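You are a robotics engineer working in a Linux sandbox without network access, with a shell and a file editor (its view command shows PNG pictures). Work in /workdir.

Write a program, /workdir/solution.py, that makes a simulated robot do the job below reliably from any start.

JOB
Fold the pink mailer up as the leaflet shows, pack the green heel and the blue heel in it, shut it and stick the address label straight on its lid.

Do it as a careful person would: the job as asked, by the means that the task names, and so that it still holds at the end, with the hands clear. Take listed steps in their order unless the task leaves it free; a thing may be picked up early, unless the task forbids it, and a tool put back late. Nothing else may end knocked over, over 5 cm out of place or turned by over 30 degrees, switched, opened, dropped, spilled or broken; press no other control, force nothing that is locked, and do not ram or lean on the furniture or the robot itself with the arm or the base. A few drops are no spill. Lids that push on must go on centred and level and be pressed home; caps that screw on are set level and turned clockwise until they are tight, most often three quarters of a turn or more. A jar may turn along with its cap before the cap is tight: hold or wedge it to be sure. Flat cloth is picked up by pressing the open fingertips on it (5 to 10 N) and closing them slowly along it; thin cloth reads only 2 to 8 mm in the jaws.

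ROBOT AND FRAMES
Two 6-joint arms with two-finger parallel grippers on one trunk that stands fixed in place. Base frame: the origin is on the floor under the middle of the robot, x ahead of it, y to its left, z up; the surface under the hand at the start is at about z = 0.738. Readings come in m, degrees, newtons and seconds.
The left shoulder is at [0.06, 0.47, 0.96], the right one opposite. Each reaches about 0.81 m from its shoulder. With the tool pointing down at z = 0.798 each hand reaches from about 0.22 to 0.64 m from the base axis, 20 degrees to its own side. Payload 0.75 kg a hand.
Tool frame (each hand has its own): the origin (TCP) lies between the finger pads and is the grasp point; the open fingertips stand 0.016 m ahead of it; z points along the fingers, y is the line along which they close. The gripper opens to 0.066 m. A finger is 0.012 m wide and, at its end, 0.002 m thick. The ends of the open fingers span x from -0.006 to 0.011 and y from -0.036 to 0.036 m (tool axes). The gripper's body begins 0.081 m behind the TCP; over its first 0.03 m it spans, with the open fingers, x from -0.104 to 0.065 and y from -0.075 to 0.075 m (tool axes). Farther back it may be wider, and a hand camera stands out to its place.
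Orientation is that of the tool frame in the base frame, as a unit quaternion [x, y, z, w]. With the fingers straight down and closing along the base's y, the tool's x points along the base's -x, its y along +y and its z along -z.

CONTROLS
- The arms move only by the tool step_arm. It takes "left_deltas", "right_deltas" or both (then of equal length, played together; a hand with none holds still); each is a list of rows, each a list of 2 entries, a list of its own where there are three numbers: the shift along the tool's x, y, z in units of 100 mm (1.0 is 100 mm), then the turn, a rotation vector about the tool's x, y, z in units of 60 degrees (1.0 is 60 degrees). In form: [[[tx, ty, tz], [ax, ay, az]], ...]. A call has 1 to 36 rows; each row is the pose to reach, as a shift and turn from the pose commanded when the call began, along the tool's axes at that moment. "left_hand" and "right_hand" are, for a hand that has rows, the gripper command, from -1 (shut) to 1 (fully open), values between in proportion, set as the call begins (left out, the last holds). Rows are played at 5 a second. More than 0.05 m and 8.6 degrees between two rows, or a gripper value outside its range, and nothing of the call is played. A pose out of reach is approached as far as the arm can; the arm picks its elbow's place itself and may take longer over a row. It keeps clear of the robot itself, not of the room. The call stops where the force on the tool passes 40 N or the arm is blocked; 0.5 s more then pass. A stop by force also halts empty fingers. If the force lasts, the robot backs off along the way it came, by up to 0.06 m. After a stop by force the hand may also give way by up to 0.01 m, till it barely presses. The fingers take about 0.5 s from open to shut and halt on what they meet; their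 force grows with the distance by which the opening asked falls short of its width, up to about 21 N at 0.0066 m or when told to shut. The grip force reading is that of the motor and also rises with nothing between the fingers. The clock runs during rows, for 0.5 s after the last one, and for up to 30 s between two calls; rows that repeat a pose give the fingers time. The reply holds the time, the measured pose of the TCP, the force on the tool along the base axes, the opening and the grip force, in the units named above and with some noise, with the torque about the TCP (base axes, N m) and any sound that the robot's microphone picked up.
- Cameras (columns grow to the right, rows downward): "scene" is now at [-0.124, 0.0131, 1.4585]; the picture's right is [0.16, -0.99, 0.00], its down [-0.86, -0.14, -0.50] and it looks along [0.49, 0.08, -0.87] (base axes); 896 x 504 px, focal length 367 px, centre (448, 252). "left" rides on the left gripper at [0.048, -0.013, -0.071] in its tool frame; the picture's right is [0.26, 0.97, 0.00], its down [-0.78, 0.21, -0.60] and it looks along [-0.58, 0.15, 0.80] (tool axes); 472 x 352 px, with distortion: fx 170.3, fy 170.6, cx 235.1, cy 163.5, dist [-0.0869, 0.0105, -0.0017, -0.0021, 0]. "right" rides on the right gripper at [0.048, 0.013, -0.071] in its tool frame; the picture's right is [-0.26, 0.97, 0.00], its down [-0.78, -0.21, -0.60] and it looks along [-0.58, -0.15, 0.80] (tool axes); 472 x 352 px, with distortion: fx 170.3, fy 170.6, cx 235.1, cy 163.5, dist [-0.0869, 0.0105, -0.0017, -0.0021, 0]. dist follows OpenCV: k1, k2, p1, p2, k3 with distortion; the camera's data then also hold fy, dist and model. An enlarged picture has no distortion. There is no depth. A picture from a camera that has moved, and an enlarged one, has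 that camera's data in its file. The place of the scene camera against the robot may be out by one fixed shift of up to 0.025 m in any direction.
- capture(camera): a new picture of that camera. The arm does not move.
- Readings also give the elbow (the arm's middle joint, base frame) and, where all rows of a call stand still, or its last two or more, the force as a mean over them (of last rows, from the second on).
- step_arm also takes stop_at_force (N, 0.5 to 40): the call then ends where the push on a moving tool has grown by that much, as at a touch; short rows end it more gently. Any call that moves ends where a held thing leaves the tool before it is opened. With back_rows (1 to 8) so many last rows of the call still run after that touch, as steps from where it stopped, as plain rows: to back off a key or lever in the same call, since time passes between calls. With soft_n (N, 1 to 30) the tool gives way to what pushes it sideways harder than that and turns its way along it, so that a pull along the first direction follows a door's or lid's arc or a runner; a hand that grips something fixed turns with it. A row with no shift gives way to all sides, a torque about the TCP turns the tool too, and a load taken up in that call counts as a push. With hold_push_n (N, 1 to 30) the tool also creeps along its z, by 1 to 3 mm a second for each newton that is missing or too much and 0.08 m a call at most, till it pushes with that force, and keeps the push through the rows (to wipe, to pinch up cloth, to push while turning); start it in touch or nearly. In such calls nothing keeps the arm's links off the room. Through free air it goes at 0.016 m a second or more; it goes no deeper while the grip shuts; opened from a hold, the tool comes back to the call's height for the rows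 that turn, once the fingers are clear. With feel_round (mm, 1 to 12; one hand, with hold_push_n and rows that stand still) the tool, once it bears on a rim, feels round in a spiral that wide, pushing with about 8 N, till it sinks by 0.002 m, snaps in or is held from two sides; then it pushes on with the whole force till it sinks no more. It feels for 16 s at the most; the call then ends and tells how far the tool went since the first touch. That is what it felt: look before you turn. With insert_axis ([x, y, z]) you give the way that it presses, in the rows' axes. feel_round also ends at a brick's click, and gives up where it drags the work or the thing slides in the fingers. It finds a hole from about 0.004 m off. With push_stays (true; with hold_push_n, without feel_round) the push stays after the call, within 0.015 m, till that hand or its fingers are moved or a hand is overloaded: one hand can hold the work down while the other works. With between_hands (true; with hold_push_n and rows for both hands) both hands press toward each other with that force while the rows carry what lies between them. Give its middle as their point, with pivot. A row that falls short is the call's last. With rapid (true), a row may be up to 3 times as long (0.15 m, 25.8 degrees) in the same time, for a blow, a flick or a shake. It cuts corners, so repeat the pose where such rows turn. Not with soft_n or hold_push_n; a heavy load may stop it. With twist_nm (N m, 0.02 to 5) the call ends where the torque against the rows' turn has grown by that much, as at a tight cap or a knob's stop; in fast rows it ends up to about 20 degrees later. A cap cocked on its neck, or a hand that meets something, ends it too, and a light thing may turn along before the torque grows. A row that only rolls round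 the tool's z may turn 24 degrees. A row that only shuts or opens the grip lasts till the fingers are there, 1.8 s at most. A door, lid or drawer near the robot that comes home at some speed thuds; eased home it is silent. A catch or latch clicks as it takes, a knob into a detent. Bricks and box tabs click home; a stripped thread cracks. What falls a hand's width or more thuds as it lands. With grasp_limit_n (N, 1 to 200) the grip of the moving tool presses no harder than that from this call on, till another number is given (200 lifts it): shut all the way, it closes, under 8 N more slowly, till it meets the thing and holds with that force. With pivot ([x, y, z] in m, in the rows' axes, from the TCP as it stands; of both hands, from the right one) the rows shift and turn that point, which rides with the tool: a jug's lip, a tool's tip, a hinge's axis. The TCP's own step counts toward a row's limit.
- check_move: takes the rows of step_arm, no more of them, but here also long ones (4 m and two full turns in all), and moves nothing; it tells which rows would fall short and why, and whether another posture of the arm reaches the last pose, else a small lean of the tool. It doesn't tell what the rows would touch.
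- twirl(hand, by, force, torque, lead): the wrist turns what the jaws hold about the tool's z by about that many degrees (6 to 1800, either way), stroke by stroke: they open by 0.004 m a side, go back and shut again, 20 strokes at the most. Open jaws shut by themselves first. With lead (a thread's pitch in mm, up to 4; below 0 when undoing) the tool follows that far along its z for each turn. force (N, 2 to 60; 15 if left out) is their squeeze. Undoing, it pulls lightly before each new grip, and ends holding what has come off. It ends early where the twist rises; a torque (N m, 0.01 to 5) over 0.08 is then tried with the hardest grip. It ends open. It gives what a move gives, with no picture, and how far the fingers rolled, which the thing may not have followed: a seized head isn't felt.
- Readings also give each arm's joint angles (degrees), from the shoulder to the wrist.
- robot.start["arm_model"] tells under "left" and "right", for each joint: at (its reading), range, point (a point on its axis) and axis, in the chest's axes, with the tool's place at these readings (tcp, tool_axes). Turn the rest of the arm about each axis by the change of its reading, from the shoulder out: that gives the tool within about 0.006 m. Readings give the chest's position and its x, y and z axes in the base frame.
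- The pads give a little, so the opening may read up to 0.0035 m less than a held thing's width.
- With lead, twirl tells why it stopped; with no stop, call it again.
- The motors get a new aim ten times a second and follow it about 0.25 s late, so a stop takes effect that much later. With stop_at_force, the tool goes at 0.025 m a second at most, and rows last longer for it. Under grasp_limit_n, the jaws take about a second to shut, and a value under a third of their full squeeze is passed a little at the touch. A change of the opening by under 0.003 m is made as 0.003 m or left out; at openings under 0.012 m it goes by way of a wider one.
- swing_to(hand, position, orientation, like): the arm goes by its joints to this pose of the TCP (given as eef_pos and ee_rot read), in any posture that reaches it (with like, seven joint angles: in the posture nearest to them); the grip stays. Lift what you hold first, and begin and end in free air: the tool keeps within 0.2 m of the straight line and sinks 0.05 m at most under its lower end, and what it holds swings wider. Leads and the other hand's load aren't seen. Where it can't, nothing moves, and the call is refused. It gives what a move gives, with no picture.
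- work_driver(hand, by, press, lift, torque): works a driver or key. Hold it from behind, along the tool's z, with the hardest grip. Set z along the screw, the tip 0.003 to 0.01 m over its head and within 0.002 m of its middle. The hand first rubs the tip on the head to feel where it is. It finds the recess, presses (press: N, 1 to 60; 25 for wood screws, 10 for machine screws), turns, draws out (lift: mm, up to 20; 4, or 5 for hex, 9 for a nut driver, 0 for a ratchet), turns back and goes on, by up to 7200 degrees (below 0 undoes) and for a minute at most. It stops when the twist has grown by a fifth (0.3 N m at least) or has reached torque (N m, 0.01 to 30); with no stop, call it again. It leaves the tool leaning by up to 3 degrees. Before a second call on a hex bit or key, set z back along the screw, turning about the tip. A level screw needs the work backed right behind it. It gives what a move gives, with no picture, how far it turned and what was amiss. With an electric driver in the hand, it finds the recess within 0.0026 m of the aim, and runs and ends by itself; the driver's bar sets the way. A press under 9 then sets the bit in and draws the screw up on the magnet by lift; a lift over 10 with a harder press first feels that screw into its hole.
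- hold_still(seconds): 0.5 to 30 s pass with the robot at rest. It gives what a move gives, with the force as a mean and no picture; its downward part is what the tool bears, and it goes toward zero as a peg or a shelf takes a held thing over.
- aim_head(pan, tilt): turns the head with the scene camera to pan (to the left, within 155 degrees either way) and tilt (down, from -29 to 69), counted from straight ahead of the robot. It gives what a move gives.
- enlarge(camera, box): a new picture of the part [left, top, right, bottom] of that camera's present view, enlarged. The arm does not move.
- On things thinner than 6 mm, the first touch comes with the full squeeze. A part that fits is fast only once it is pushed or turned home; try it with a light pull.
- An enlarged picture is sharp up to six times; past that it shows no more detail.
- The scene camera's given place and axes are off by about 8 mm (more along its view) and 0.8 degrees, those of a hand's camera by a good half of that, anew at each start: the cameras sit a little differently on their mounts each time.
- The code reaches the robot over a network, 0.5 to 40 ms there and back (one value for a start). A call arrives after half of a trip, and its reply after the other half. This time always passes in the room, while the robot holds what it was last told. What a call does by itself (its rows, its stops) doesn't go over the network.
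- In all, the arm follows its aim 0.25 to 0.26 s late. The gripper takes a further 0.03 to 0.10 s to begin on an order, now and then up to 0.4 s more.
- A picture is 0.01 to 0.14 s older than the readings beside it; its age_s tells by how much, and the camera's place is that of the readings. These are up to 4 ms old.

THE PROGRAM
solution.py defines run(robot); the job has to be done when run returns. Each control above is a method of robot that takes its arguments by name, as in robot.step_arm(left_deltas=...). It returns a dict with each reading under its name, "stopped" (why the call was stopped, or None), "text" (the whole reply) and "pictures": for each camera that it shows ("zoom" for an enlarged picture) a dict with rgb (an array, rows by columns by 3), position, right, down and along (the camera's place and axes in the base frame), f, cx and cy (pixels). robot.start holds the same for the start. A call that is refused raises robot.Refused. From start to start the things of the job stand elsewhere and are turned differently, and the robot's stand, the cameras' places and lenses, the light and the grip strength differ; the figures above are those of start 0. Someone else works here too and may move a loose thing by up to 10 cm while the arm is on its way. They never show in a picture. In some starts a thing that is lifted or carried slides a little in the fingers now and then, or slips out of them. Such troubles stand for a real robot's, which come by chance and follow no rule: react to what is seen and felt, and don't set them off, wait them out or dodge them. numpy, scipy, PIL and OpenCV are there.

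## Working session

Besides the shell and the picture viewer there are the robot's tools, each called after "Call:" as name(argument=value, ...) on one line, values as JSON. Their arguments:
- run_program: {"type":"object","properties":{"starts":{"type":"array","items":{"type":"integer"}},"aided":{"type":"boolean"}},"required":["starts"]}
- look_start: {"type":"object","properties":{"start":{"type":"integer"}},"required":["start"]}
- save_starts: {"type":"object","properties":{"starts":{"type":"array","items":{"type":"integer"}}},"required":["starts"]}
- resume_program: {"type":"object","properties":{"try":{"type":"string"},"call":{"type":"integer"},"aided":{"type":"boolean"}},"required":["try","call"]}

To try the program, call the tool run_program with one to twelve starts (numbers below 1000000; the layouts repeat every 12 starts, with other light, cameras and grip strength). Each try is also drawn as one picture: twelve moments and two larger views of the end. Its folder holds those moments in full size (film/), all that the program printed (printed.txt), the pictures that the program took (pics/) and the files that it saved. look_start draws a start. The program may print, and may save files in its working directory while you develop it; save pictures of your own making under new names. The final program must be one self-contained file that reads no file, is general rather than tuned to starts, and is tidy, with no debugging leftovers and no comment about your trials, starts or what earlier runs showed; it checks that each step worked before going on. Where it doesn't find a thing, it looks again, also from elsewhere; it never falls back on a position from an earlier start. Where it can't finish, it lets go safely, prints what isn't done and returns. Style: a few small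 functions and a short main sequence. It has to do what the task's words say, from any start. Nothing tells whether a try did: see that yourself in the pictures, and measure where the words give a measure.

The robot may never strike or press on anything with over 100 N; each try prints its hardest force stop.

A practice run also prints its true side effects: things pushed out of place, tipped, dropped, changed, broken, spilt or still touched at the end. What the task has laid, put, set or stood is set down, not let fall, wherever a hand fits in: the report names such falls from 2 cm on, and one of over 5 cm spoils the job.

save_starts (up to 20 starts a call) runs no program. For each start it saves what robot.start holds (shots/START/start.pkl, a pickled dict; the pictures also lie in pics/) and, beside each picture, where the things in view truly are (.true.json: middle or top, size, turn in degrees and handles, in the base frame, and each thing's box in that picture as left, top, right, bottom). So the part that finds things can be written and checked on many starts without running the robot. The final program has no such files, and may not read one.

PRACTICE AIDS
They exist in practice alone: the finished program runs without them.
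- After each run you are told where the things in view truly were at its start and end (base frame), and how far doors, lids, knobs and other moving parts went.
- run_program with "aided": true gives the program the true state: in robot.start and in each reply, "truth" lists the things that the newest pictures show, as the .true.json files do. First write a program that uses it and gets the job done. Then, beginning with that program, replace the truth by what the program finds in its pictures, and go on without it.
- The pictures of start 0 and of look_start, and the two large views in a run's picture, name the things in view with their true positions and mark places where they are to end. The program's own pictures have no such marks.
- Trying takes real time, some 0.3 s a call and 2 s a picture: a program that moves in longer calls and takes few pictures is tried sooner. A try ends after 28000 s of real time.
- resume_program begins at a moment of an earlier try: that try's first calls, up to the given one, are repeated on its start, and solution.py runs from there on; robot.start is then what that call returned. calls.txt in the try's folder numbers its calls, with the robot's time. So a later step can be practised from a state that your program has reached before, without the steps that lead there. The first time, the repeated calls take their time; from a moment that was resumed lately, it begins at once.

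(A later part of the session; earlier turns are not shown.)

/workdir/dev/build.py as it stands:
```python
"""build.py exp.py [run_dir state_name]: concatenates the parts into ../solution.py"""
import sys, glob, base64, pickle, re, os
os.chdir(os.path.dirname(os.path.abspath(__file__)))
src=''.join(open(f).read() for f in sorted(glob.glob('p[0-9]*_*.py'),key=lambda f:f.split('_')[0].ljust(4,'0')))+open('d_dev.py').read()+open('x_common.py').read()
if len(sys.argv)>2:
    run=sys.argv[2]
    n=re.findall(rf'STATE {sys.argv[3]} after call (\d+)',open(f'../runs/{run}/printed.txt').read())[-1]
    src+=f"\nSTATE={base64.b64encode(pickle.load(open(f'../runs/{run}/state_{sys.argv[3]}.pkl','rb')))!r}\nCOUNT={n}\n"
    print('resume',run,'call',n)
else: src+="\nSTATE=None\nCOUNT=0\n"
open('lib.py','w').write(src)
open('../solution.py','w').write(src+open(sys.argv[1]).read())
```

```bash
cd /workdir/dev; ls; wc -l p*_*.py d_dev.py x_common.py dry.py clash.py build.py
```

```text
004_start16.pkl
004_start3.pkl
base0.py
build.py
clash.py
d_dev.py
dry.py
e0.py
flat.py
kin.py
lay.py
lib.py
mont.py
old
p1_math.py
p25_box.py
p2_rig.py
p3_see.py
p55_look.py
p5_moves.py
p6_job.py
plate.py
rect.py
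s2.py
servo.py
show.sh
t1.py
t2.py
tips.py
x_common.py
  143 p1_math.py
   46 p25_box.py
  199 p2_rig.py
  246 p3_see.py
   93 p55_look.py
  461 p5_moves.py
  313 p6_job.py
  150 d_dev.py
   32 x_common.py
   22 dry.py
   36 clash.py
   12 build.py
 1753 total
```

```bash
cd /workdir/dev; cat p1_math.py p2_rig.py p25_box.py
```

```text
from functools import partial
from itertools import product

import cv2
import numpy as np
from scipy.ndimage import map_coordinates
from scipy.optimize import least_squares
from scipy.spatial.transform import Rotation

inv, norm, rad, deg = np.linalg.inv, np.linalg.norm, np.radians, np.degrees


class Failed(Exception):
    """A step could not be done."""


# ---------------------------------------------------------------- geometry

def vec(*a):
    return np.array(a, float)


def unit(v):
    return np.asarray(v, float) / norm(v)


def turn(rotvec):
    return cv2.Rodrigues(np.array(rotvec, float))[0]


def rx(a):
    c, s = np.cos(a), np.sin(a)
    return np.array([[1, 0, 0], [0, c, -s], [0, s, c]])


def ry(a):
    c, s = np.cos(a), np.sin(a)
    return np.array([[c, 0, s], [0, 1, 0], [-s, 0, c]])


def rz(a):
    c, s = np.cos(a), np.sin(a)
    return np.array([[c, -s, 0], [s, c, 0], [0, 0, 1]])


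def rotvec(M):
    return Rotation.from_matrix(M).as_rotvec()


def pose(p=(0, 0, 0), M=np.eye(3)):
    T = np.eye(4)
    T[:3, :3], T[:3, 3] = M, p
    return T


def small(x):
    """The pose made of a shift and a rotation vector."""
    return pose(x[:3], turn(x[3:6]))


def apply(T, points):
    return points @ T[:3, :3].T + T[:3, 3]


def axes(z, y):
    """Tool axes with the fingers along z, closing as nearly as may be along y."""
    z = unit(z)
    y = unit(y - z * (z @ y))
    return np.column_stack([np.cross(y, z), y, z])


def blend(A, B, t):
    return pose(A[:3, 3] * (1 - t) + B[:3, 3] * t, A[:3, :3] @ turn(t * rotvec(A[:3, :3].T @ B[:3, :3])))


def steps(A, B, step, degrees=6):
    angle = deg(norm(rotvec(A[:3, :3].T @ B[:3, :3])))
    return int(np.ceil(max(norm(A[:3, 3] - B[:3, 3]) / step, angle / degrees, 1)))


def line(A, B, step=0.03):
    n = steps(A, B, step)
    return [blend(A, B, (i + 1) / n) for i in range(n)]


# ---------------------------------------------------------------- arms

SIDE = {'left': -1, 'right': 1}
TOOL = np.array([[0, 0, 1], [0, 1, 0], [-1, 0, 0.]])
TIP = pose((0.0035, 0, 0.016))
LIMITS = rad([[-175, 175], [-104, 70], [18, 175], [-175, 175], [-105, 126], [-175, 175]])


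def shoulder(side):
    return vec(0.06, -0.47 * side, 0.96)


def links(side, q):
    """The tool's pose, and a point and a direction of each joint's axis."""
    p, waist = shoulder(side), rz(side * q[0])
    upper = waist @ ry(q[1])
    fore = upper @ ry(q[2] - np.pi / 2)
    roll = fore @ rx(side * q[3])
    hand = roll @ ry(q[4])
    elbow = p + upper @ vec(0.06, 0, 0.3)
    wrist = elbow + 0.3 * fore[:, 0]
    T = pose(wrist + 0.2 * hand[:, 0], hand @ rx(side * q[5]) @ TOOL)
    return T, np.array([p, p, elbow, wrist, wrist, wrist]), np.array(
        [side * waist[:, 2], upper[:, 1], fore[:, 1], side * fore[:, 0], roll[:, 1], side * hand[:, 0]])


def fk(side, q):
    return links(side, q)[0]


def ik(side, T, near):
    w = T[:3, 3] - 0.2 * T[:3, 2] - shoulder(side)
    a, bend = np.hypot(0.06, 0.3), np.arctan2(0.06, 0.3)
    d = np.clip(norm(w), 0.05, a + 0.2999)
    waist = np.arctan2(w[1], w[0])
    q1 = np.arctan2(np.hypot(w[0], w[1]), w[2]) - np.arccos((a * a + d * d - 0.09) / (2 * a * d)) - bend
    q2 = np.pi - np.arccos((a * a + 0.09 - d * d) / (0.6 * a)) + bend
    N = (rz(waist) @ ry(q1 + q2 - np.pi / 2)).T @ T[:3, :3] @ TOOL.T
    both = [vec(side * waist, q1, q2, side * np.arctan2(k * N[1, 0], -k * N[2, 0]),
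                k * np.arccos(np.clip(N[0, 0], -1, 1)), side * np.arctan2(k * N[0, 1], k * N[0, 2])) for k in (1, -1)]
    return min(both, key=lambda q: abs(q[3] - near[3]) + abs(q[4] - near[4]))


def slack(q):
    """Degrees left to the nearest joint limit."""
    return deg(min((q - LIMITS[:, 0]).min(), (LIMITS[:, 1] - q).min()))


def jacobian(side, q):
    T, points, dirs = links(side, q)
    return np.cross(dirs, apply(T, TIP[:3, 3]) - points).T


def weight(side, q):
    """The torque of the arm's own weight at each joint."""
    T, points, dirs = links(side, q)
    masses = [(1, points[2], 0.7), (2, points[3], 0.7), (5, T[:3, 3] - 0.11 * T[:3, 2] - 0.01 * T[:3, 0], 0.7)]
    return sum(np.cross(dirs, p - points)[:, 2] * -9.81 * m * (np.arange(6) <= last) for last, p, m in masses)


# How far each joint rests off its command: fixed sag, sag per load, friction, friction per load.
SERVO = rad([[0, 0.2, 0, 0, 0, 0], [0, 0.14, 0.12, 0.2, 0.2, 0], [0.17, 0.7, 0.4, 0.2, 0.25, 0.2], [0, 0.047, 0.04, 0, 0, 0]])
GIVE = rad([0.3, 0.14, 0.13, 1.15, 0.45, 0])


class Arm:
    """One arm: how its readings relate to the truth, and how it trails its command."""
    adrift = False

    def __init__(self, name):
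        self.name, self.side = name, SIDE[name]
        self.error = np.zeros(18)
        self.servo = SERVO.copy()
        self.offset, self.push = np.zeros(3), np.zeros(3)
        self.command = self.goal = self.aim = self.q = self.width = None
        self.way = np.zeros(6)

    def base(self, error):
        return pose(shoulder(self.side)) @ small(error[6:12]) @ pose(-shoulder(self.side))

    def tool(self, q, error):
        return self.base(error) @ fk(self.side, q + error[:6])

    def tip(self, q=None):
        """The true pose of the point midway between the fingertips."""
        return self.tool(self.q if q is None else q, self.error) @ TIP

    def posture(self, tip):
        """Joint angles for a tip pose, with the wrist the way round that leaves the most room."""
        T = inv(self.base(self.error)) @ tip @ inv(TIP)
        both = [ik(self.side, T, vec(0, 0, 0, 0, k * 9, 0)) - self.error[:6] for k in (1, -1)]
        return min(both, key=lambda q: abs(q[3]) + 0.3 * abs(q[5]) + 9 * (slack(np.r_[q[:2], 1, q[3:]]) < 12))

    def follow(self, tip, near):
        """The joints close to near that put the tip in place; its direction gives way at a limit or a straight wrist."""
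        q, base = near.copy(), self.base(self.error)
        target = inv(base) @ tip
        for _ in range(12):
            T, points, dirs = links(self.side, q + self.error[:6])
            T = T @ TIP
            over = np.clip(q, LIMITS[:, 0] + 0.07, LIMITS[:, 1] - 0.07) - q
            J = np.vstack([np.cross(dirs, T[:3, 3] - points).T * 200, dirs.T, np.eye(6) * 0.08, np.diag(over != 0) * 3])
            e = np.r_[(target[:3, 3] - T[:3, 3]) * 200, rotvec(target[:3, :3] @ T[:3, :3].T), (near - q) * 0.08, over * 3]
            step = np.linalg.lstsq(J, e, rcond=None)[0]
            q += step * min(1, 0.3 / (abs(step).max() + 1e-9))
            if abs(step).max() < 2e-4:
                break
        return q

    def order(self, q, way):
        """The pose to command so that the joints come to q, moving in the directions way."""
        return fk(self.side, q - (self.servo * self.loads(q, way)).sum(0) + GIVE * (self.push @ jacobian(self.side, q)))

    def loads(self, q, way):
        torque = weight(self.side, q)
        return np.array([np.ones(6), torque, -way, -way * abs(torque)])

    def rows(self, commands):
        moves = [inv(self.command) @ T for T in commands]
        self.command = commands[-1]
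        return [[(D[:3, 3] * 10).tolist(), (rotvec(D[:3, :3]) * 3 / np.pi).tolist()] for D in moves]


class Rig:
    """The robot, moved by true fingertip poses."""

    def __init__(self, robot):
        self.robot = robot
        self.left, self.right = Arm('left'), Arm('right')
        self.arms = (self.left, self.right)
        self.sizes = {name: picture['rgb'].shape[1::-1] for name, picture in robot.start.get('pictures', {}).items()}
        self.clicks, self.angles, self.eye, self.box = 0, {}, None, None
        self.note(robot.start)

    def note(self, reply):
        self.reply = reply
        self.clicks += reply['text'].count('click')
        for arm in self.arms:
            if arm.name + '_eef_pos' in reply:
                read = np.delete(rad(reply[arm.name + '_joint angles']), 2)
                M = Rotation.from_quat(reply[arm.name + '_ee_rot']).as_matrix()
                arm.q = ik(arm.side, pose(reply[arm.name + '_eef_pos'], M), read)
                arm.width, arm.squeeze = reply[arm.name + '_width'], reply[arm.name + '_grip_force']
                arm.force = vec(*reply[arm.name + '_ft_force'])
        return reply

    def swing(self, arm, q):
        arm.command, arm.aim, arm.goal = arm.order(q, np.zeros(6)), q, arm.tip(q)
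        arm.offset, arm.adrift = np.zeros(3), False
        self.note(self.robot.swing_to(
            hand=arm.name, position=arm.command[:3, 3].tolist(), like=np.insert(deg(q), 2, 0).tolist(),
            orientation=Rotation.from_matrix(arm.command[:3, :3]).as_quat().tolist()))

    def send(self, plans, grips=None, force=200):
        """Plays joint paths, {arm: (joints, ways)}, of equal length."""
        orders = {arm: [arm.command] for arm in plans}
        for row in zip(*([arm.order(*step) for step in zip(*plan)] for arm, plan in plans.items())):
            n = max(steps(done[-1], T, 0.045, 8) for done, T in zip(orders.values(), row))
            for done, T in zip(orders.values(), row):
                done += [blend(done[-1], T, (i + 1) / n) for i in range(n)]
        for i in range(1, len(done), 36):
            call = {arm.name + '_deltas': arm.rows(done[i:i + 36]) for arm, done in orders.items()}
            call.update({arm.name + '_hand': float(np.clip(w / 0.033 - 1, -1, 1)) for arm, w in (grips or {}).items()})
            reply = self.note(self.robot.step_arm(**call, **({'grasp_limit_n': force} if grips else {})))
            self.trace(plans, reply)
            if reply['stopped'] or 'out of reach' in reply['text']:
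                for arm in self.arms:
                    arm.command, arm.adrift = fk(arm.side, arm.q), True
                if 'left the tool' in reply['text'] and all(norm(self.miss(arm)) < 0.03 for arm in plans):
                    return self.send({arm: ([arm.aim] * 2, [arm.way] * 2) for arm in self.arms})
                self.halt()
                raise Failed(reply['stopped'] or 'a pose was out of reach')

    def halt(self):
        """Gives up the moves that were under way."""
        for arm in self.arms:
            arm.command, arm.aim, arm.goal, arm.adrift = fk(arm.side, arm.q), arm.q, arm.tip(), True
            arm.push, arm.offset = np.zeros(3), np.zeros(3)

    def trace(self, plans, reply):
        pass

    def play(self, paths, grips=None, rest=1):
        """Runs the tips along paths, {arm: poses}; a shorter path waits at its end."""
        routes = {}
        for arm, path in paths.items():
            routes[arm] = [arm.aim]
            for T in path:
                q = arm.follow(pose(arm.offset) @ T, routes[arm][-1])
                if slack(q) < -2 or norm(rotvec(arm.tip(q)[:3, :3].T @ T[:3, :3])) > rad(12):
                    raise Failed(f'the {arm.name} hand cannot reach {T[:3, 3].round(3)} {deg(q).round()}')
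                routes[arm].append(q)
            arm.goal = path[-1]
        self.run({arm: route[1:] for arm, route in routes.items()}, grips, rest)

    def run(self, routes, grips=None, rest=1):
        count, plans = max(map(len, routes.values())) + rest, {}
        for arm, route in routes.items():
            joints, ways = route + route[-1:] * (count - len(route)), []
            for q in joints:
                arm.way, arm.aim = np.clip(arm.way + (q - arm.aim) / rad(0.05), -1, 1), q
                ways.append(arm.way)
            plans[arm] = (joints, ways)
        self.send(plans, grips)

    def travel(self, arm, T, grip=None):
        """A free move, even in the joints."""
        arm.offset = np.zeros(3)
        if arm.adrift:
            self.swing(arm, arm.aim)
        q = arm.follow(T, arm.posture(T))
        n = int(max(steps(arm.goal, T, 0.028), deg(abs(q - arm.aim).max()) / 6) * 1.2) + 1
        arm.goal = T
        self.run({arm: list(np.linspace(arm.aim, q, n + 1)[1:])}, None if grip is None else {arm: grip})

    def go(self, arm, *poses, step=0.03, grip=None, rest=1):
        path = [arm.goal]
        for T in poses:
            path += line(path[-1], T, step)
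        self.play({arm: path[1:]}, None if grip is None else {arm: grip}, rest)

    def grip(self, arm, width, rows=4, force=200):
        self.send({arm: ([arm.aim] * rows, [arm.way] * rows)}, {arm: width}, force)

    def other(self, arm):
        return self.left if arm is self.right else self.right

    def fingertip(self, arm, finger=0):
        return apply(inv(self.box) @ arm.tip(), vec(0, finger * arm.width / 2, 0)) * 1000

    def miss(self, arm):
        return arm.tip()[:3, 3] - arm.goal[:3, 3]

    def settle(self, arm, within=0.0008):
        """Takes out what friction has left of the way, in free air."""
        for _ in range(4):
            if norm(self.miss(arm)) < within:
                break
            arm.offset = arm.offset - 0.8 * self.miss(arm)
            self.play({arm: [arm.goal]})

    def picture(self, camera, box):
        self.reply = self.robot.enlarge(camera=camera, box=[int(b) for b in box])
        return View(self.reply['pictures']['zoom'])

    def scene(self, points):
        """An enlarged scene picture that takes in these points."""
        pixels = np.clip(self.eye.project(points), 0, self.eye.rgb.shape[1::-1])
        view = self.picture('scene', (*pixels.min(0), *pixels.max(0)))
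        view.camera = self.eye.camera
        return view

    def from_hand(self, arm):
        view = self.picture(arm.name, (0, 0, *self.sizes[arm.name]))
        view.mount = inv(fk(arm.side, arm.q)) @ view.camera
        view.camera = arm.tool(arm.q, arm.error) @ small(arm.error[12:]) @ view.mount
        return view


# ---------------------------------------------------------------- the mailer
# Its frame is in mm: the origin is on the table under the floor's middle, x to the right, y toward the lid.

X, Y, Z = np.eye(3)
# Each panel: the panel it hangs on, a point of its crease, the way it sticks out, its outline on the right half.
MIDDLE_PANELS = {
    'floor': (None, (0, 0), Y, [(88.3, -54), (88.3, 54)]),
    'front': ('floor', (0, -54), -Y, [(85, -54), (85, -114), (13, -114)]),
    'back': ('floor', (0, 54), Y, [(85, 54), (85, 115.3)]),
    'lid': ('back', (0, 115.3), Y, [(77, 115.3), (77, 220)]),
    'tuck': ('lid', (0, 220), Y, [(72.2, 220), (72.2, 252), (70.5, 260.4), (65.8, 267.6), (58.6, 272.3), (50.2, 274)])}
SIDE_PANELS = {
    'front ear': ('front', (85, 0), [(85, -112.5), (109, -110.5), (134, -96.3), (134, -60.5), (130, -56.7), (85, -56.7)]),
    'back ear': ('back', (85, 0), [(85, 56.7), (130, 56.7), (134, 60.5), (134, 96.3), (109, 110.5), (85, 112.5)]),
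    'outer': ('floor', (88.3, 0), [(88.3, -55.3), (149.2, -55.3), (149.2, 55.3), (88.3, 55.3)]),
    'top': ('outer', (149.2, 0), [(149.2, -51.5), (156, -51.2), (156, 51.2), (149.2, 51.5)]),
    'inner': ('top', (156, 0), [(156, -51.2), (214, -48), (214, 48), (156, 51.2)]),
    'wing': ('lid', (77, 0), [(77, 117), (87, 119), (95, 123), (105, 131), (115, 142.5), (128.3, 162), (128.3, 194.5), (77, 213)])}


def panel_table():
    """Every panel, named as (kind, side), with its parent, crease, outward way and corners."""
    table = {}
    for kind, (parent, crease, out, half) in MIDDLE_PANELS.items():
        corners = half + [(-x, y) for x, y in half[::-1]]
        table[kind, 0] = (parent and (parent, 0), vec(*crease, 1.5), out, np.array([(*p, 1.5) for p in corners]))
    for side in (-1, 1):
        for kind, (parent, crease, corners) in SIDE_PANELS.items():
            table[kind, side] = ((parent, side * (parent in SIDE_PANELS)), vec(side * crease[0], 0, 1.5), side * X,
                                 np.array([(side * x, y, 1.5) for x, y in corners]))
    return table


PANELS = panel_table()
FRONT, BACK, LID, TUCK = (('front', 0), ('back', 0), ('lid', 0), ('tuck', 0))


def folded(angles):
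    """Where each panel of the flat blank goes when its creases stand at these angles."""
    places = {None: np.eye(4)}
    for name, (parent, crease, out, _) in PANELS.items():
        M = turn(np.cross(out, Z) * rad(angles.get(name, 0)))
        places[name] = places[parent] @ pose(crease - M @ crease, M)
    return places
```

```bash
cd /workdir/dev; cat p3_see.py p55_look.py
```

```text
# ---------------------------------------------------------------- pictures

class View:
    """An undistorted picture with its camera's pose."""

    def __init__(self, picture):
        self.rgb = np.asarray(picture['rgb'], np.float32)
        self.f, self.centre = picture['f'], vec(picture['cx'], picture['cy'])
        U, _, V = np.linalg.svd(np.column_stack([picture['right'], picture['down'], picture['along']]))
        self.camera = pose(picture['position'], U @ V)

    def pixels(self, points):
        """Where points given in the camera's frame fall."""
        return points[..., :2] / np.maximum(points[..., 2:], 1e-3) * self.f + self.centre

    def project(self, points):
        return self.pixels(apply(inv(self.camera), points))

    def on_level(self, pixels, z):
        """Where the rays through these pixels meet the level z."""
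        rays = np.c_[(pixels - self.centre) / self.f, np.ones(len(pixels))] @ self.camera[:3, :3].T
        return self.camera[:3, 3] + rays * (z - self.camera[2, 3]) / np.minimum(rays[:, 2:], -1e-3)

    def votes(self):
        """For each pixel, 1 if it is pinker or far brighter than the table, -1 if not, near 0 if it tells nothing."""
        red, green, blue = cv2.split(cv2.GaussianBlur(self.rgb, (0, 0), 0.8))
        shown = np.zeros(red.shape, np.uint8)
        fill(shown, self.project(SHOWN), 1)
        lit = (red > 0.3 * np.percentile(red, 97)) & (red > 0.8 * blue)
        pink, bright = (red + blue - 2 * green) / (red + green + blue + 30), np.log(green + blue + 30)
        pink, bright = (layer - np.percentile(layer[lit & (shown > 0)], 35) for layer in (pink, bright))
        return np.where(lit, np.clip(50 * pink + 10 * np.maximum(bright - 0.2, 0) - 2.2, -1, 1), -0.2) * shown


def fill(image, pixels, value):
    cv2.fillConvexPoly(image, cv2.convexHull(np.int32(np.clip(pixels, -9000, 9000) * 16)), value, shift=4)


# The table as the scene camera sees it, between the robot's plate and the leaflets.
SHOWN = np.array([(0.18, -0.3, 0.835), (0.18, 0.52, 0.835), (0.55, 0.58, 0.738), (0.55, -0.3, 0.738)])
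HALF_OUTLINE = [
    [(13, -114), (85, -114), (85, -112.5), (109, -110.5), (134, -96.3), (134, -60.5), (130, -56.7)],
    [(132, -55.3), (149.2, -55.3), (149.2, -51.5), (214, -48), (214, -39)], [(214, -18), (214, 18)],
    [(214, 39), (214, 48), (149.2, 51.5), (149.2, 55.3), (132, 55.3)],
    [(130, 56.7), (134, 60.5), (134, 96.3), (109, 110.5), (85, 112.5)],
    [(87, 119), (95, 123), (105, 131), (115, 142.5), (128.3, 162), (128.3, 194.5), (77, 213), (77, 220), (72.2, 220),
     (72.2, 252), (70.5, 260.4), (65.8, 267.6), (58.6, 272.3), (50.2, 274), (0, 274)],
    [(79.3, 17), (79.3, 39), (83.7, 39), (83.7, 17)], [(79.3, -39), (79.3, -17), (83.7, -17), (83.7, -39)]]


def outline():
    """Points along the flat blank's cut edges, and their outward normals."""
    points, normals = [], []
    for chain in HALF_OUTLINE:
        for a, b in zip(np.array(chain), np.array(chain[1:])):
            n, t = int(norm(b - a) / 3), unit(b - a)
            for k in range(n if n > 1 else 0):
                x, y = a + (b - a) * (k + 0.5) / n
                points += [(x, y, 3), (-x, y, 3)]
                normals += [(t[1], -t[0], 0), (-t[1], -t[0], 0)]
    return np.array(points) / 1000, np.array(normals)


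def fit_flat(view, T, reaches=(40, 25, 14, 8, 5, 3, 3)):
    """Refines the flat blank's pose T in the camera's frame; also gives the share of edge points that fit."""
    P, N = outline()
    smooth = cv2.GaussianBlur(view.rgb, (0, 0), 1.5)
    light = cv2.GaussianBlur(view.rgb @ np.float32([0.4, 0, 0.6]), (0, 0), 1)
    pink = np.float32(light > 0.55 * np.percentile(light, 95))
    dark = np.float32(smooth.max(2) < 45)
    for reach in reaches:
        C = apply(T, P)
        u = view.pixels(C)
        t = view.pixels(apply(T, P + 1e-4 * np.cross([0, 0, 1], N))) - u
        n = t[:, ::-1] * (1, -1) / (norm(t, axis=1, keepdims=True) + 1e-12)
        n *= np.sign((n * (view.pixels(apply(T, P + 1e-4 * N)) - u)).sum(1))[:, None]
        s = np.arange(-reach - 4, reach + 4.01, 0.5)
        S = u[:, None] + s[None, :, None] * n[:, None]
        v, pk, dk = (map_coordinates(im, [S[..., 1], S[..., 0]], order=1, mode='nearest') for im in (light, pink, dark))
        G = (v[:, 7:-9] - v[:, 9:-7]) * (pk[:, :-16] > 0.5) * (dk[:, 16:] < 0.5)
        k = np.clip((G * (1 - 0.5 * abs(s[8:-8]) / reach)).argmax(1), 1, G.shape[1] - 2)
        a, b, c = (G[np.arange(len(k)), k + j] for j in (-1, 0, 1))
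        found = u + n * (s[8:-8][k] + 0.5 * np.clip(0.5 * (a - c) / np.minimum(a - 2 * b + c, -1e-6), -1, 1))[:, None]
        ok = (C[:, 2] > 0.03) & (u > 5).all(1) & (u < vec(*light.shape[::-1]) - 5).all(1) & (b > 6)
        if ok.sum() < 60:
            return T, 0

        def off(x):
            return ((view.pixels(apply(T @ small(x), P[ok])) - found[ok]) * n[ok]).sum(1)
        fit = least_squares(off, np.zeros(6), loss='cauchy', f_scale=max(0.5, reach / 5), x_scale=[1e-3] * 3 + [1e-2] * 3)
        T = T @ small(fit.x)
    good = (abs(off(np.zeros(6))) < 1).sum()
    return T, good / max(ok.sum(), 200)


def flat_pose(x, y, yaw, z):
    return pose((x, y, z), rz(yaw))


ERROR_SPREAD = np.r_[rad([0.5, 0.5, 0.6, 2, 1.2, 2.5]), [0.005] * 3, rad([0.3] * 3), [0.005] * 3, rad([0.5] * 3)]


def calibrate(rig, sights, box):
    """Fits both arms' errors and the blank's place to sights: (arm, joints, camera mount, blank in camera)."""
    def unpack(x):
        return {arm: x[4 + 18 * i:22 + 18 * i] * ERROR_SPREAD for i, arm in enumerate(rig.arms)}

    def off(x):
        errors, B, out = unpack(x), flat_pose(*x[:4]), [x[4:] * 0.4]
        for arm, q, mount, seen in sights:
            E = inv(arm.tool(q, errors[arm]) @ small(errors[arm][12:]) @ mount) @ B @ inv(seen)
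            out += [E[:3, 3] * 1000, rotvec(E[:3, :3]) * 250]
        return np.concatenate(out)
    start = np.r_[box[:2, 3], np.arctan2(box[1, 0], box[0, 0]), box[2, 3], np.zeros(36)]
    fit = least_squares(off, start, loss='soft_l1', x_scale=np.r_[[0.005] * 4, np.ones(36)])
    for arm, error in unpack(fit.x).items():
        arm.error = error
    return flat_pose(*fit.x[:4]), np.std(fit.fun[36:])


def yaw_of(T):
    return np.arctan2(T[1, 0], T[0, 0])


SLABS = {name: np.vstack([panel[3] - 1.5 * Z, panel[3] + 1.5 * Z]) for name, panel in PANELS.items()}


def sketch(view, box, angles):
    """The picture the mailer would make, with each panel in a number of its own."""
    places, image = folded(angles), np.zeros(view.rgb.shape[:2], np.uint8)
    slabs = [apply(box, apply(places[name], slab) / 1000) for name, slab in SLABS.items()]
    middles = np.array([slab.mean(0) for slab in slabs])
    back = inv(view.camera)
    for k in np.argsort(2 * middles[:, 2] - norm(middles - view.camera[:3, 3], axis=1)):
        fill(image, view.pixels(apply(back, slabs[k])), int(k) + 1)
    return image


class Likeness:
    """Scores a sketch by how much pink it covers and by how evenly each of its panels is lit."""

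    def __init__(self, view):
        vote = view.votes()
        card = np.maximum(vote, 0)
        shade = np.log(view.rgb.sum(2) + 60)
        shade -= np.average(shade, weights=card + 1e-9)
        self.view, self.area = view, card.sum() + 1
        self.sums = [np.r_[0, np.cumsum(layer, dtype=float)] for layer in (vote, card, card * shade)]
        self.card = card

    def __call__(self, box, angles):
        labels = sketch(self.view, box, angles).ravel()
        cuts = np.r_[0, np.flatnonzero(labels[1:] != labels[:-1]) + 1, len(labels)]
        vote, card, shade = (np.bincount(labels[cuts[:-1]], np.diff(total[cuts])) for total in self.sums)
        self.cover = vote[1:].sum() / (np.count_nonzero(labels) + 1)
        return vote[1:].sum() + 2 * (shade ** 2 / (card + 20)).sum()


def climb(score, x, step, finest):
    """Pattern search for a higher score, from steps of the given sizes down to the share finest of them."""
    x, best, share = np.array(x, float), score(x), 1
    while share >= finest:
        before = x
        for move in (*np.diag(step) * share, None):
            move = x - before if move is None else move
            for sign in (1, -1) if move.any() else ():
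                found = best
                while (value := score(x + sign * move)) > best:
                    x, best = x + sign * move, value
                if best > found:
                    break
        if abs((x - before) / step).max() < 1.5 * share:
            share /= 2
    return x, best


def shifted(box, x):
    return box @ pose((x[0] / 1000, x[1] / 1000, 0), rz(rad(x[2])))


def align(likeness, box, angles, finest=0.1):
    x, score = climb(lambda x: likeness(shifted(box, x), angles), np.zeros(3), vec(16, 16, 6), finest)
    return score, shifted(box, x)


def search(likeness, z, angles):
    """Finds the mailer anywhere on the table."""
    view = likeness.view
    points = view.on_level(np.argwhere(cv2.erode(likeness.card, np.ones((5, 5))) > 0.8)[::5, ::-1], z)
    points = points[(points[:, 0] < 0.58) & (points[:, 1] > -0.3)]
    if len(points) < 20:
        raise Failed('the mailer is not in sight')
    guesses = [flat_pose(*np.median(points, 0)[:2], rad(yaw), z) @ pose((0, -0.06, 0)) for yaw in range(0, 360, 20)]
    _, box = max((align(likeness, box, angles, 1) for box in guesses), key=lambda found: found[0])
    return align(likeness, box, angles)[1]


def patches(view, mask, low, high, size):
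    """Poses of the things in the mask that stand between two levels and have this size (mm), the likeliest first."""
    found = []
    for contour in cv2.findContours(np.uint8(mask), cv2.RETR_EXTERNAL, cv2.CHAIN_APPROX_SIMPLE)[0]:
        if cv2.contourArea(hull := cv2.convexHull(contour)) > 100:
            area, shared = cv2.intersectConvexConvex(*(
                cv2.convexHull(np.float32(view.on_level(hull[:, 0], z)[:, :2] * 1000)) for z in (low, high)))
            if area > 0.6 * size[0] * size[1]:
                (x, y), (a, b), yaw = cv2.minAreaRect(shared)
                misfit = abs(max(a, b) - size[0]) + abs(min(a, b) - size[1])
                if misfit < 12 and 150 < x < 680 and -360 < y < 640:
                    found.append((misfit, flat_pose(x / 1000, y / 1000, rad(yaw + 90 * (b > a)), low)))
    return [T for _, T in sorted(found, key=lambda item: item[0])]


HUES = {'green': (80, 175), 'blue': (200, 260)}


def coloured(view, colour):
    hue, strength, light = cv2.split(cv2.cvtColor(cv2.GaussianBlur(view.rgb, (0, 0), 0.8), cv2.COLOR_RGB2HSV))
    return (hue > HUES[colour][0]) & (hue < HUES[colour][1]) & (strength > 0.28) & (strength * light > 14)


def heels_in(view, colour, table):
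    return patches(view, coloured(view, colour), table, table + 0.019, (55, 47))


def labels_in(view, z):
    white = cv2.GaussianBlur(view.rgb, (0, 0), 0.8).min(2)
    for share in (0.72, 0.85, 0.93, 0.6):
        for T in patches(view, white > share * np.percentile(white, 99.5), z, z + 1e-4, (85, 70)):
            yield T @ pose(M=rz(np.pi * (T[0, 1] < 0)))


def track(view, box, angles, doubtful):
    """Fits the mailer's place and creases to a picture. Doubtful creases are tried at every angle."""
    likeness, names, expected = Likeness(view), list(angles), vec(*angles.values())

    def score(x):
        return likeness(shifted(box, x), dict(zip(names, x[3:]))) - 1e-4 * likeness.area * abs(x[3:] - expected).sum()
    box, x = align(likeness, box, angles, 0.2)[1], np.r_[0, 0, 0, expected]
    for _ in range(2):
        for k in (3 + names.index(name) for name in doubtful):
            x = max((np.r_[x[:k], a, x[k + 1:]] for a in (x[k], *range(-16, 125, 8))), key=score)
        x, _ = climb(score, x, np.r_[2, 2, 1, np.full(len(names), 6)], 0.2)
    score(x)
    return shifted(box, x), dict(zip(names, x[3:])), likeness.cover


# ---------------------------------------------------------------- looking

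def region(frame, xs, ys, zs):
    return apply(frame, np.array([(x, y, z) for x in xs for y in ys for z in zs]) / 1000)


TABLE = region(np.eye(4), (200, 620), (-300, 620), (738, 820))


def viewpoints(arm, box, rng):
    """Varied poses, each in easy reach from the last, from which the hand's camera sees the blank."""
    for _ in range(5000):
        z = rz(rng.uniform(-np.pi, np.pi)) @ ry(rad(rng.uniform(0, 55))) @ -Z
        M = axes(z, Y) @ rz(rng.uniform(-2.5, 2.5))
        p = apply(box, vec(0, 0.05, 0) + rng.uniform(-0.06, 0.06, 3) * (1, 1, 0)) - M @ vec(-0.3, 0, 0.95) * rng.uniform(0.11, 0.2)
        body = p - 0.13 * z
        if p[2] - box[2, 3] > (0.1 if body[1] > 0.08 else 0.15) and 0.28 < min(p[0], body[0]) and max(p[0], body[0]) < 0.47:
            postures = map(arm.posture, line(arm.goal, pose(p, M))[::-1])
            if all(slack(q) > 8 and q[4] > 0.3 and abs(q[3]) < 1.6 for q in postures):
                yield pose(p, M)


def sight_blank(rig, arm, rng):
    """Measures the blank from nine places with a hand's camera."""
    sights, guess = [], rig.box
    for _, T in zip(range(16), viewpoints(arm, rig.box, rng)):
        rig.go(arm, T, rest=2)
        view = rig.from_hand(arm)
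        for shift in sorted(product((0, -30, 30), repeat=2), key=norm):
            seen, share = fit_flat(view, inv(view.camera) @ shifted(guess, (*shift, 0)))
            if share > 0.8:
                sights.append((arm, arm.q, view.mount, seen))
                guess = flat_pose(*(view.camera @ seen)[:2, 3], yaw_of(guess), guess[2, 3])
                break
        rig.mark(f'sight {share:.2f} {shift}')
        if len(sights) == 9:
            break
    rig.go(arm, up(arm.goal, 40))
    rig.travel(arm, rest_pose(arm))
    if len(sights) < 6:
        raise Failed(f'the {arm.name} camera does not find the blank')
    return sights


def find_blank(rig, z):
    """The flat blank's pose in the scene camera's frame."""
    rig.box = search(Likeness(rig.scene(TABLE)), z, {})
    view = rig.scene(region(rig.box, (-220, 220), (-120, 280), (0,)))
    seen, share = fit_flat(view, inv(view.camera) @ rig.box)
    rig.mark(f'blank {share:.2f}')
    if share < 0.5:
        raise Failed('the blank is not in sight')
    return seen


def survey(rig, rng):
    """Calibrates both arms and the scene camera against the flat blank."""
    for arm in rig.arms:
        rig.swing(arm, arm.posture(rest_pose(arm)))
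    rig.robot.aim_head(pan=10, tilt=55)
    rig.eye = View(rig.robot.capture(camera='scene')['pictures']['scene'])
    before = find_blank(rig, TABLE[0, 2])
    box, scatter = calibrate(rig, [sight for arm in rig.arms for sight in sight_blank(rig, arm, rng)], rig.box)
    after = find_blank(rig, TABLE[0, 2])
    rig.box, rig.eye.camera = box, box @ inv(after)
    rig.mark(f'scatter {scatter:.2f} z {box[2, 3]:.4f} moved {norm((after - before)[:3, 3]):.4f}')
    if scatter > 1.2 or norm((after - before)[:2, 3]) > 0.002:
        raise Failed('the views of the blank disagree')


def look(rig, expected=()):
    """Brings the mailer's place and creases up to date; expected are the angles that a step should have left."""
    rig.angles.update(expected)
    view = rig.scene(region(rig.box, (-225, 225), (-125, 280), (0,)) if ('inner', -1) not in rig.angles else
                     region(rig.box, (-140, 140), (-80, 190), (0,)))
    box, angles, cover = rig.track(view, rig.box, rig.angles, expected)
    if cover < 0.3:
        view = rig.scene(TABLE)
        box, angles, cover = rig.track(view, search(Likeness(view), box[2, 3], rig.angles), rig.angles, rig.angles)
    rig.box, rig.angles = box, angles


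def seek(rig, arm, what, find):
    """Looks for a thing with the scene camera, then from several places with a hand's camera."""
    for x, y in ((0, 0), (300, 400), (420, 300), (330, 150)):
        if x:
            rig.travel(arm, hand(np.eye(4), (x, -arm.side * y, 1030), (0, 0), Y), OPEN / 1000)
        for view in (rig.scene(TABLE), rig.from_hand(arm)) if x else (rig.scene(TABLE),):
            for T in find(view):
                return T
    raise Failed(f'{what} is not in sight')
```

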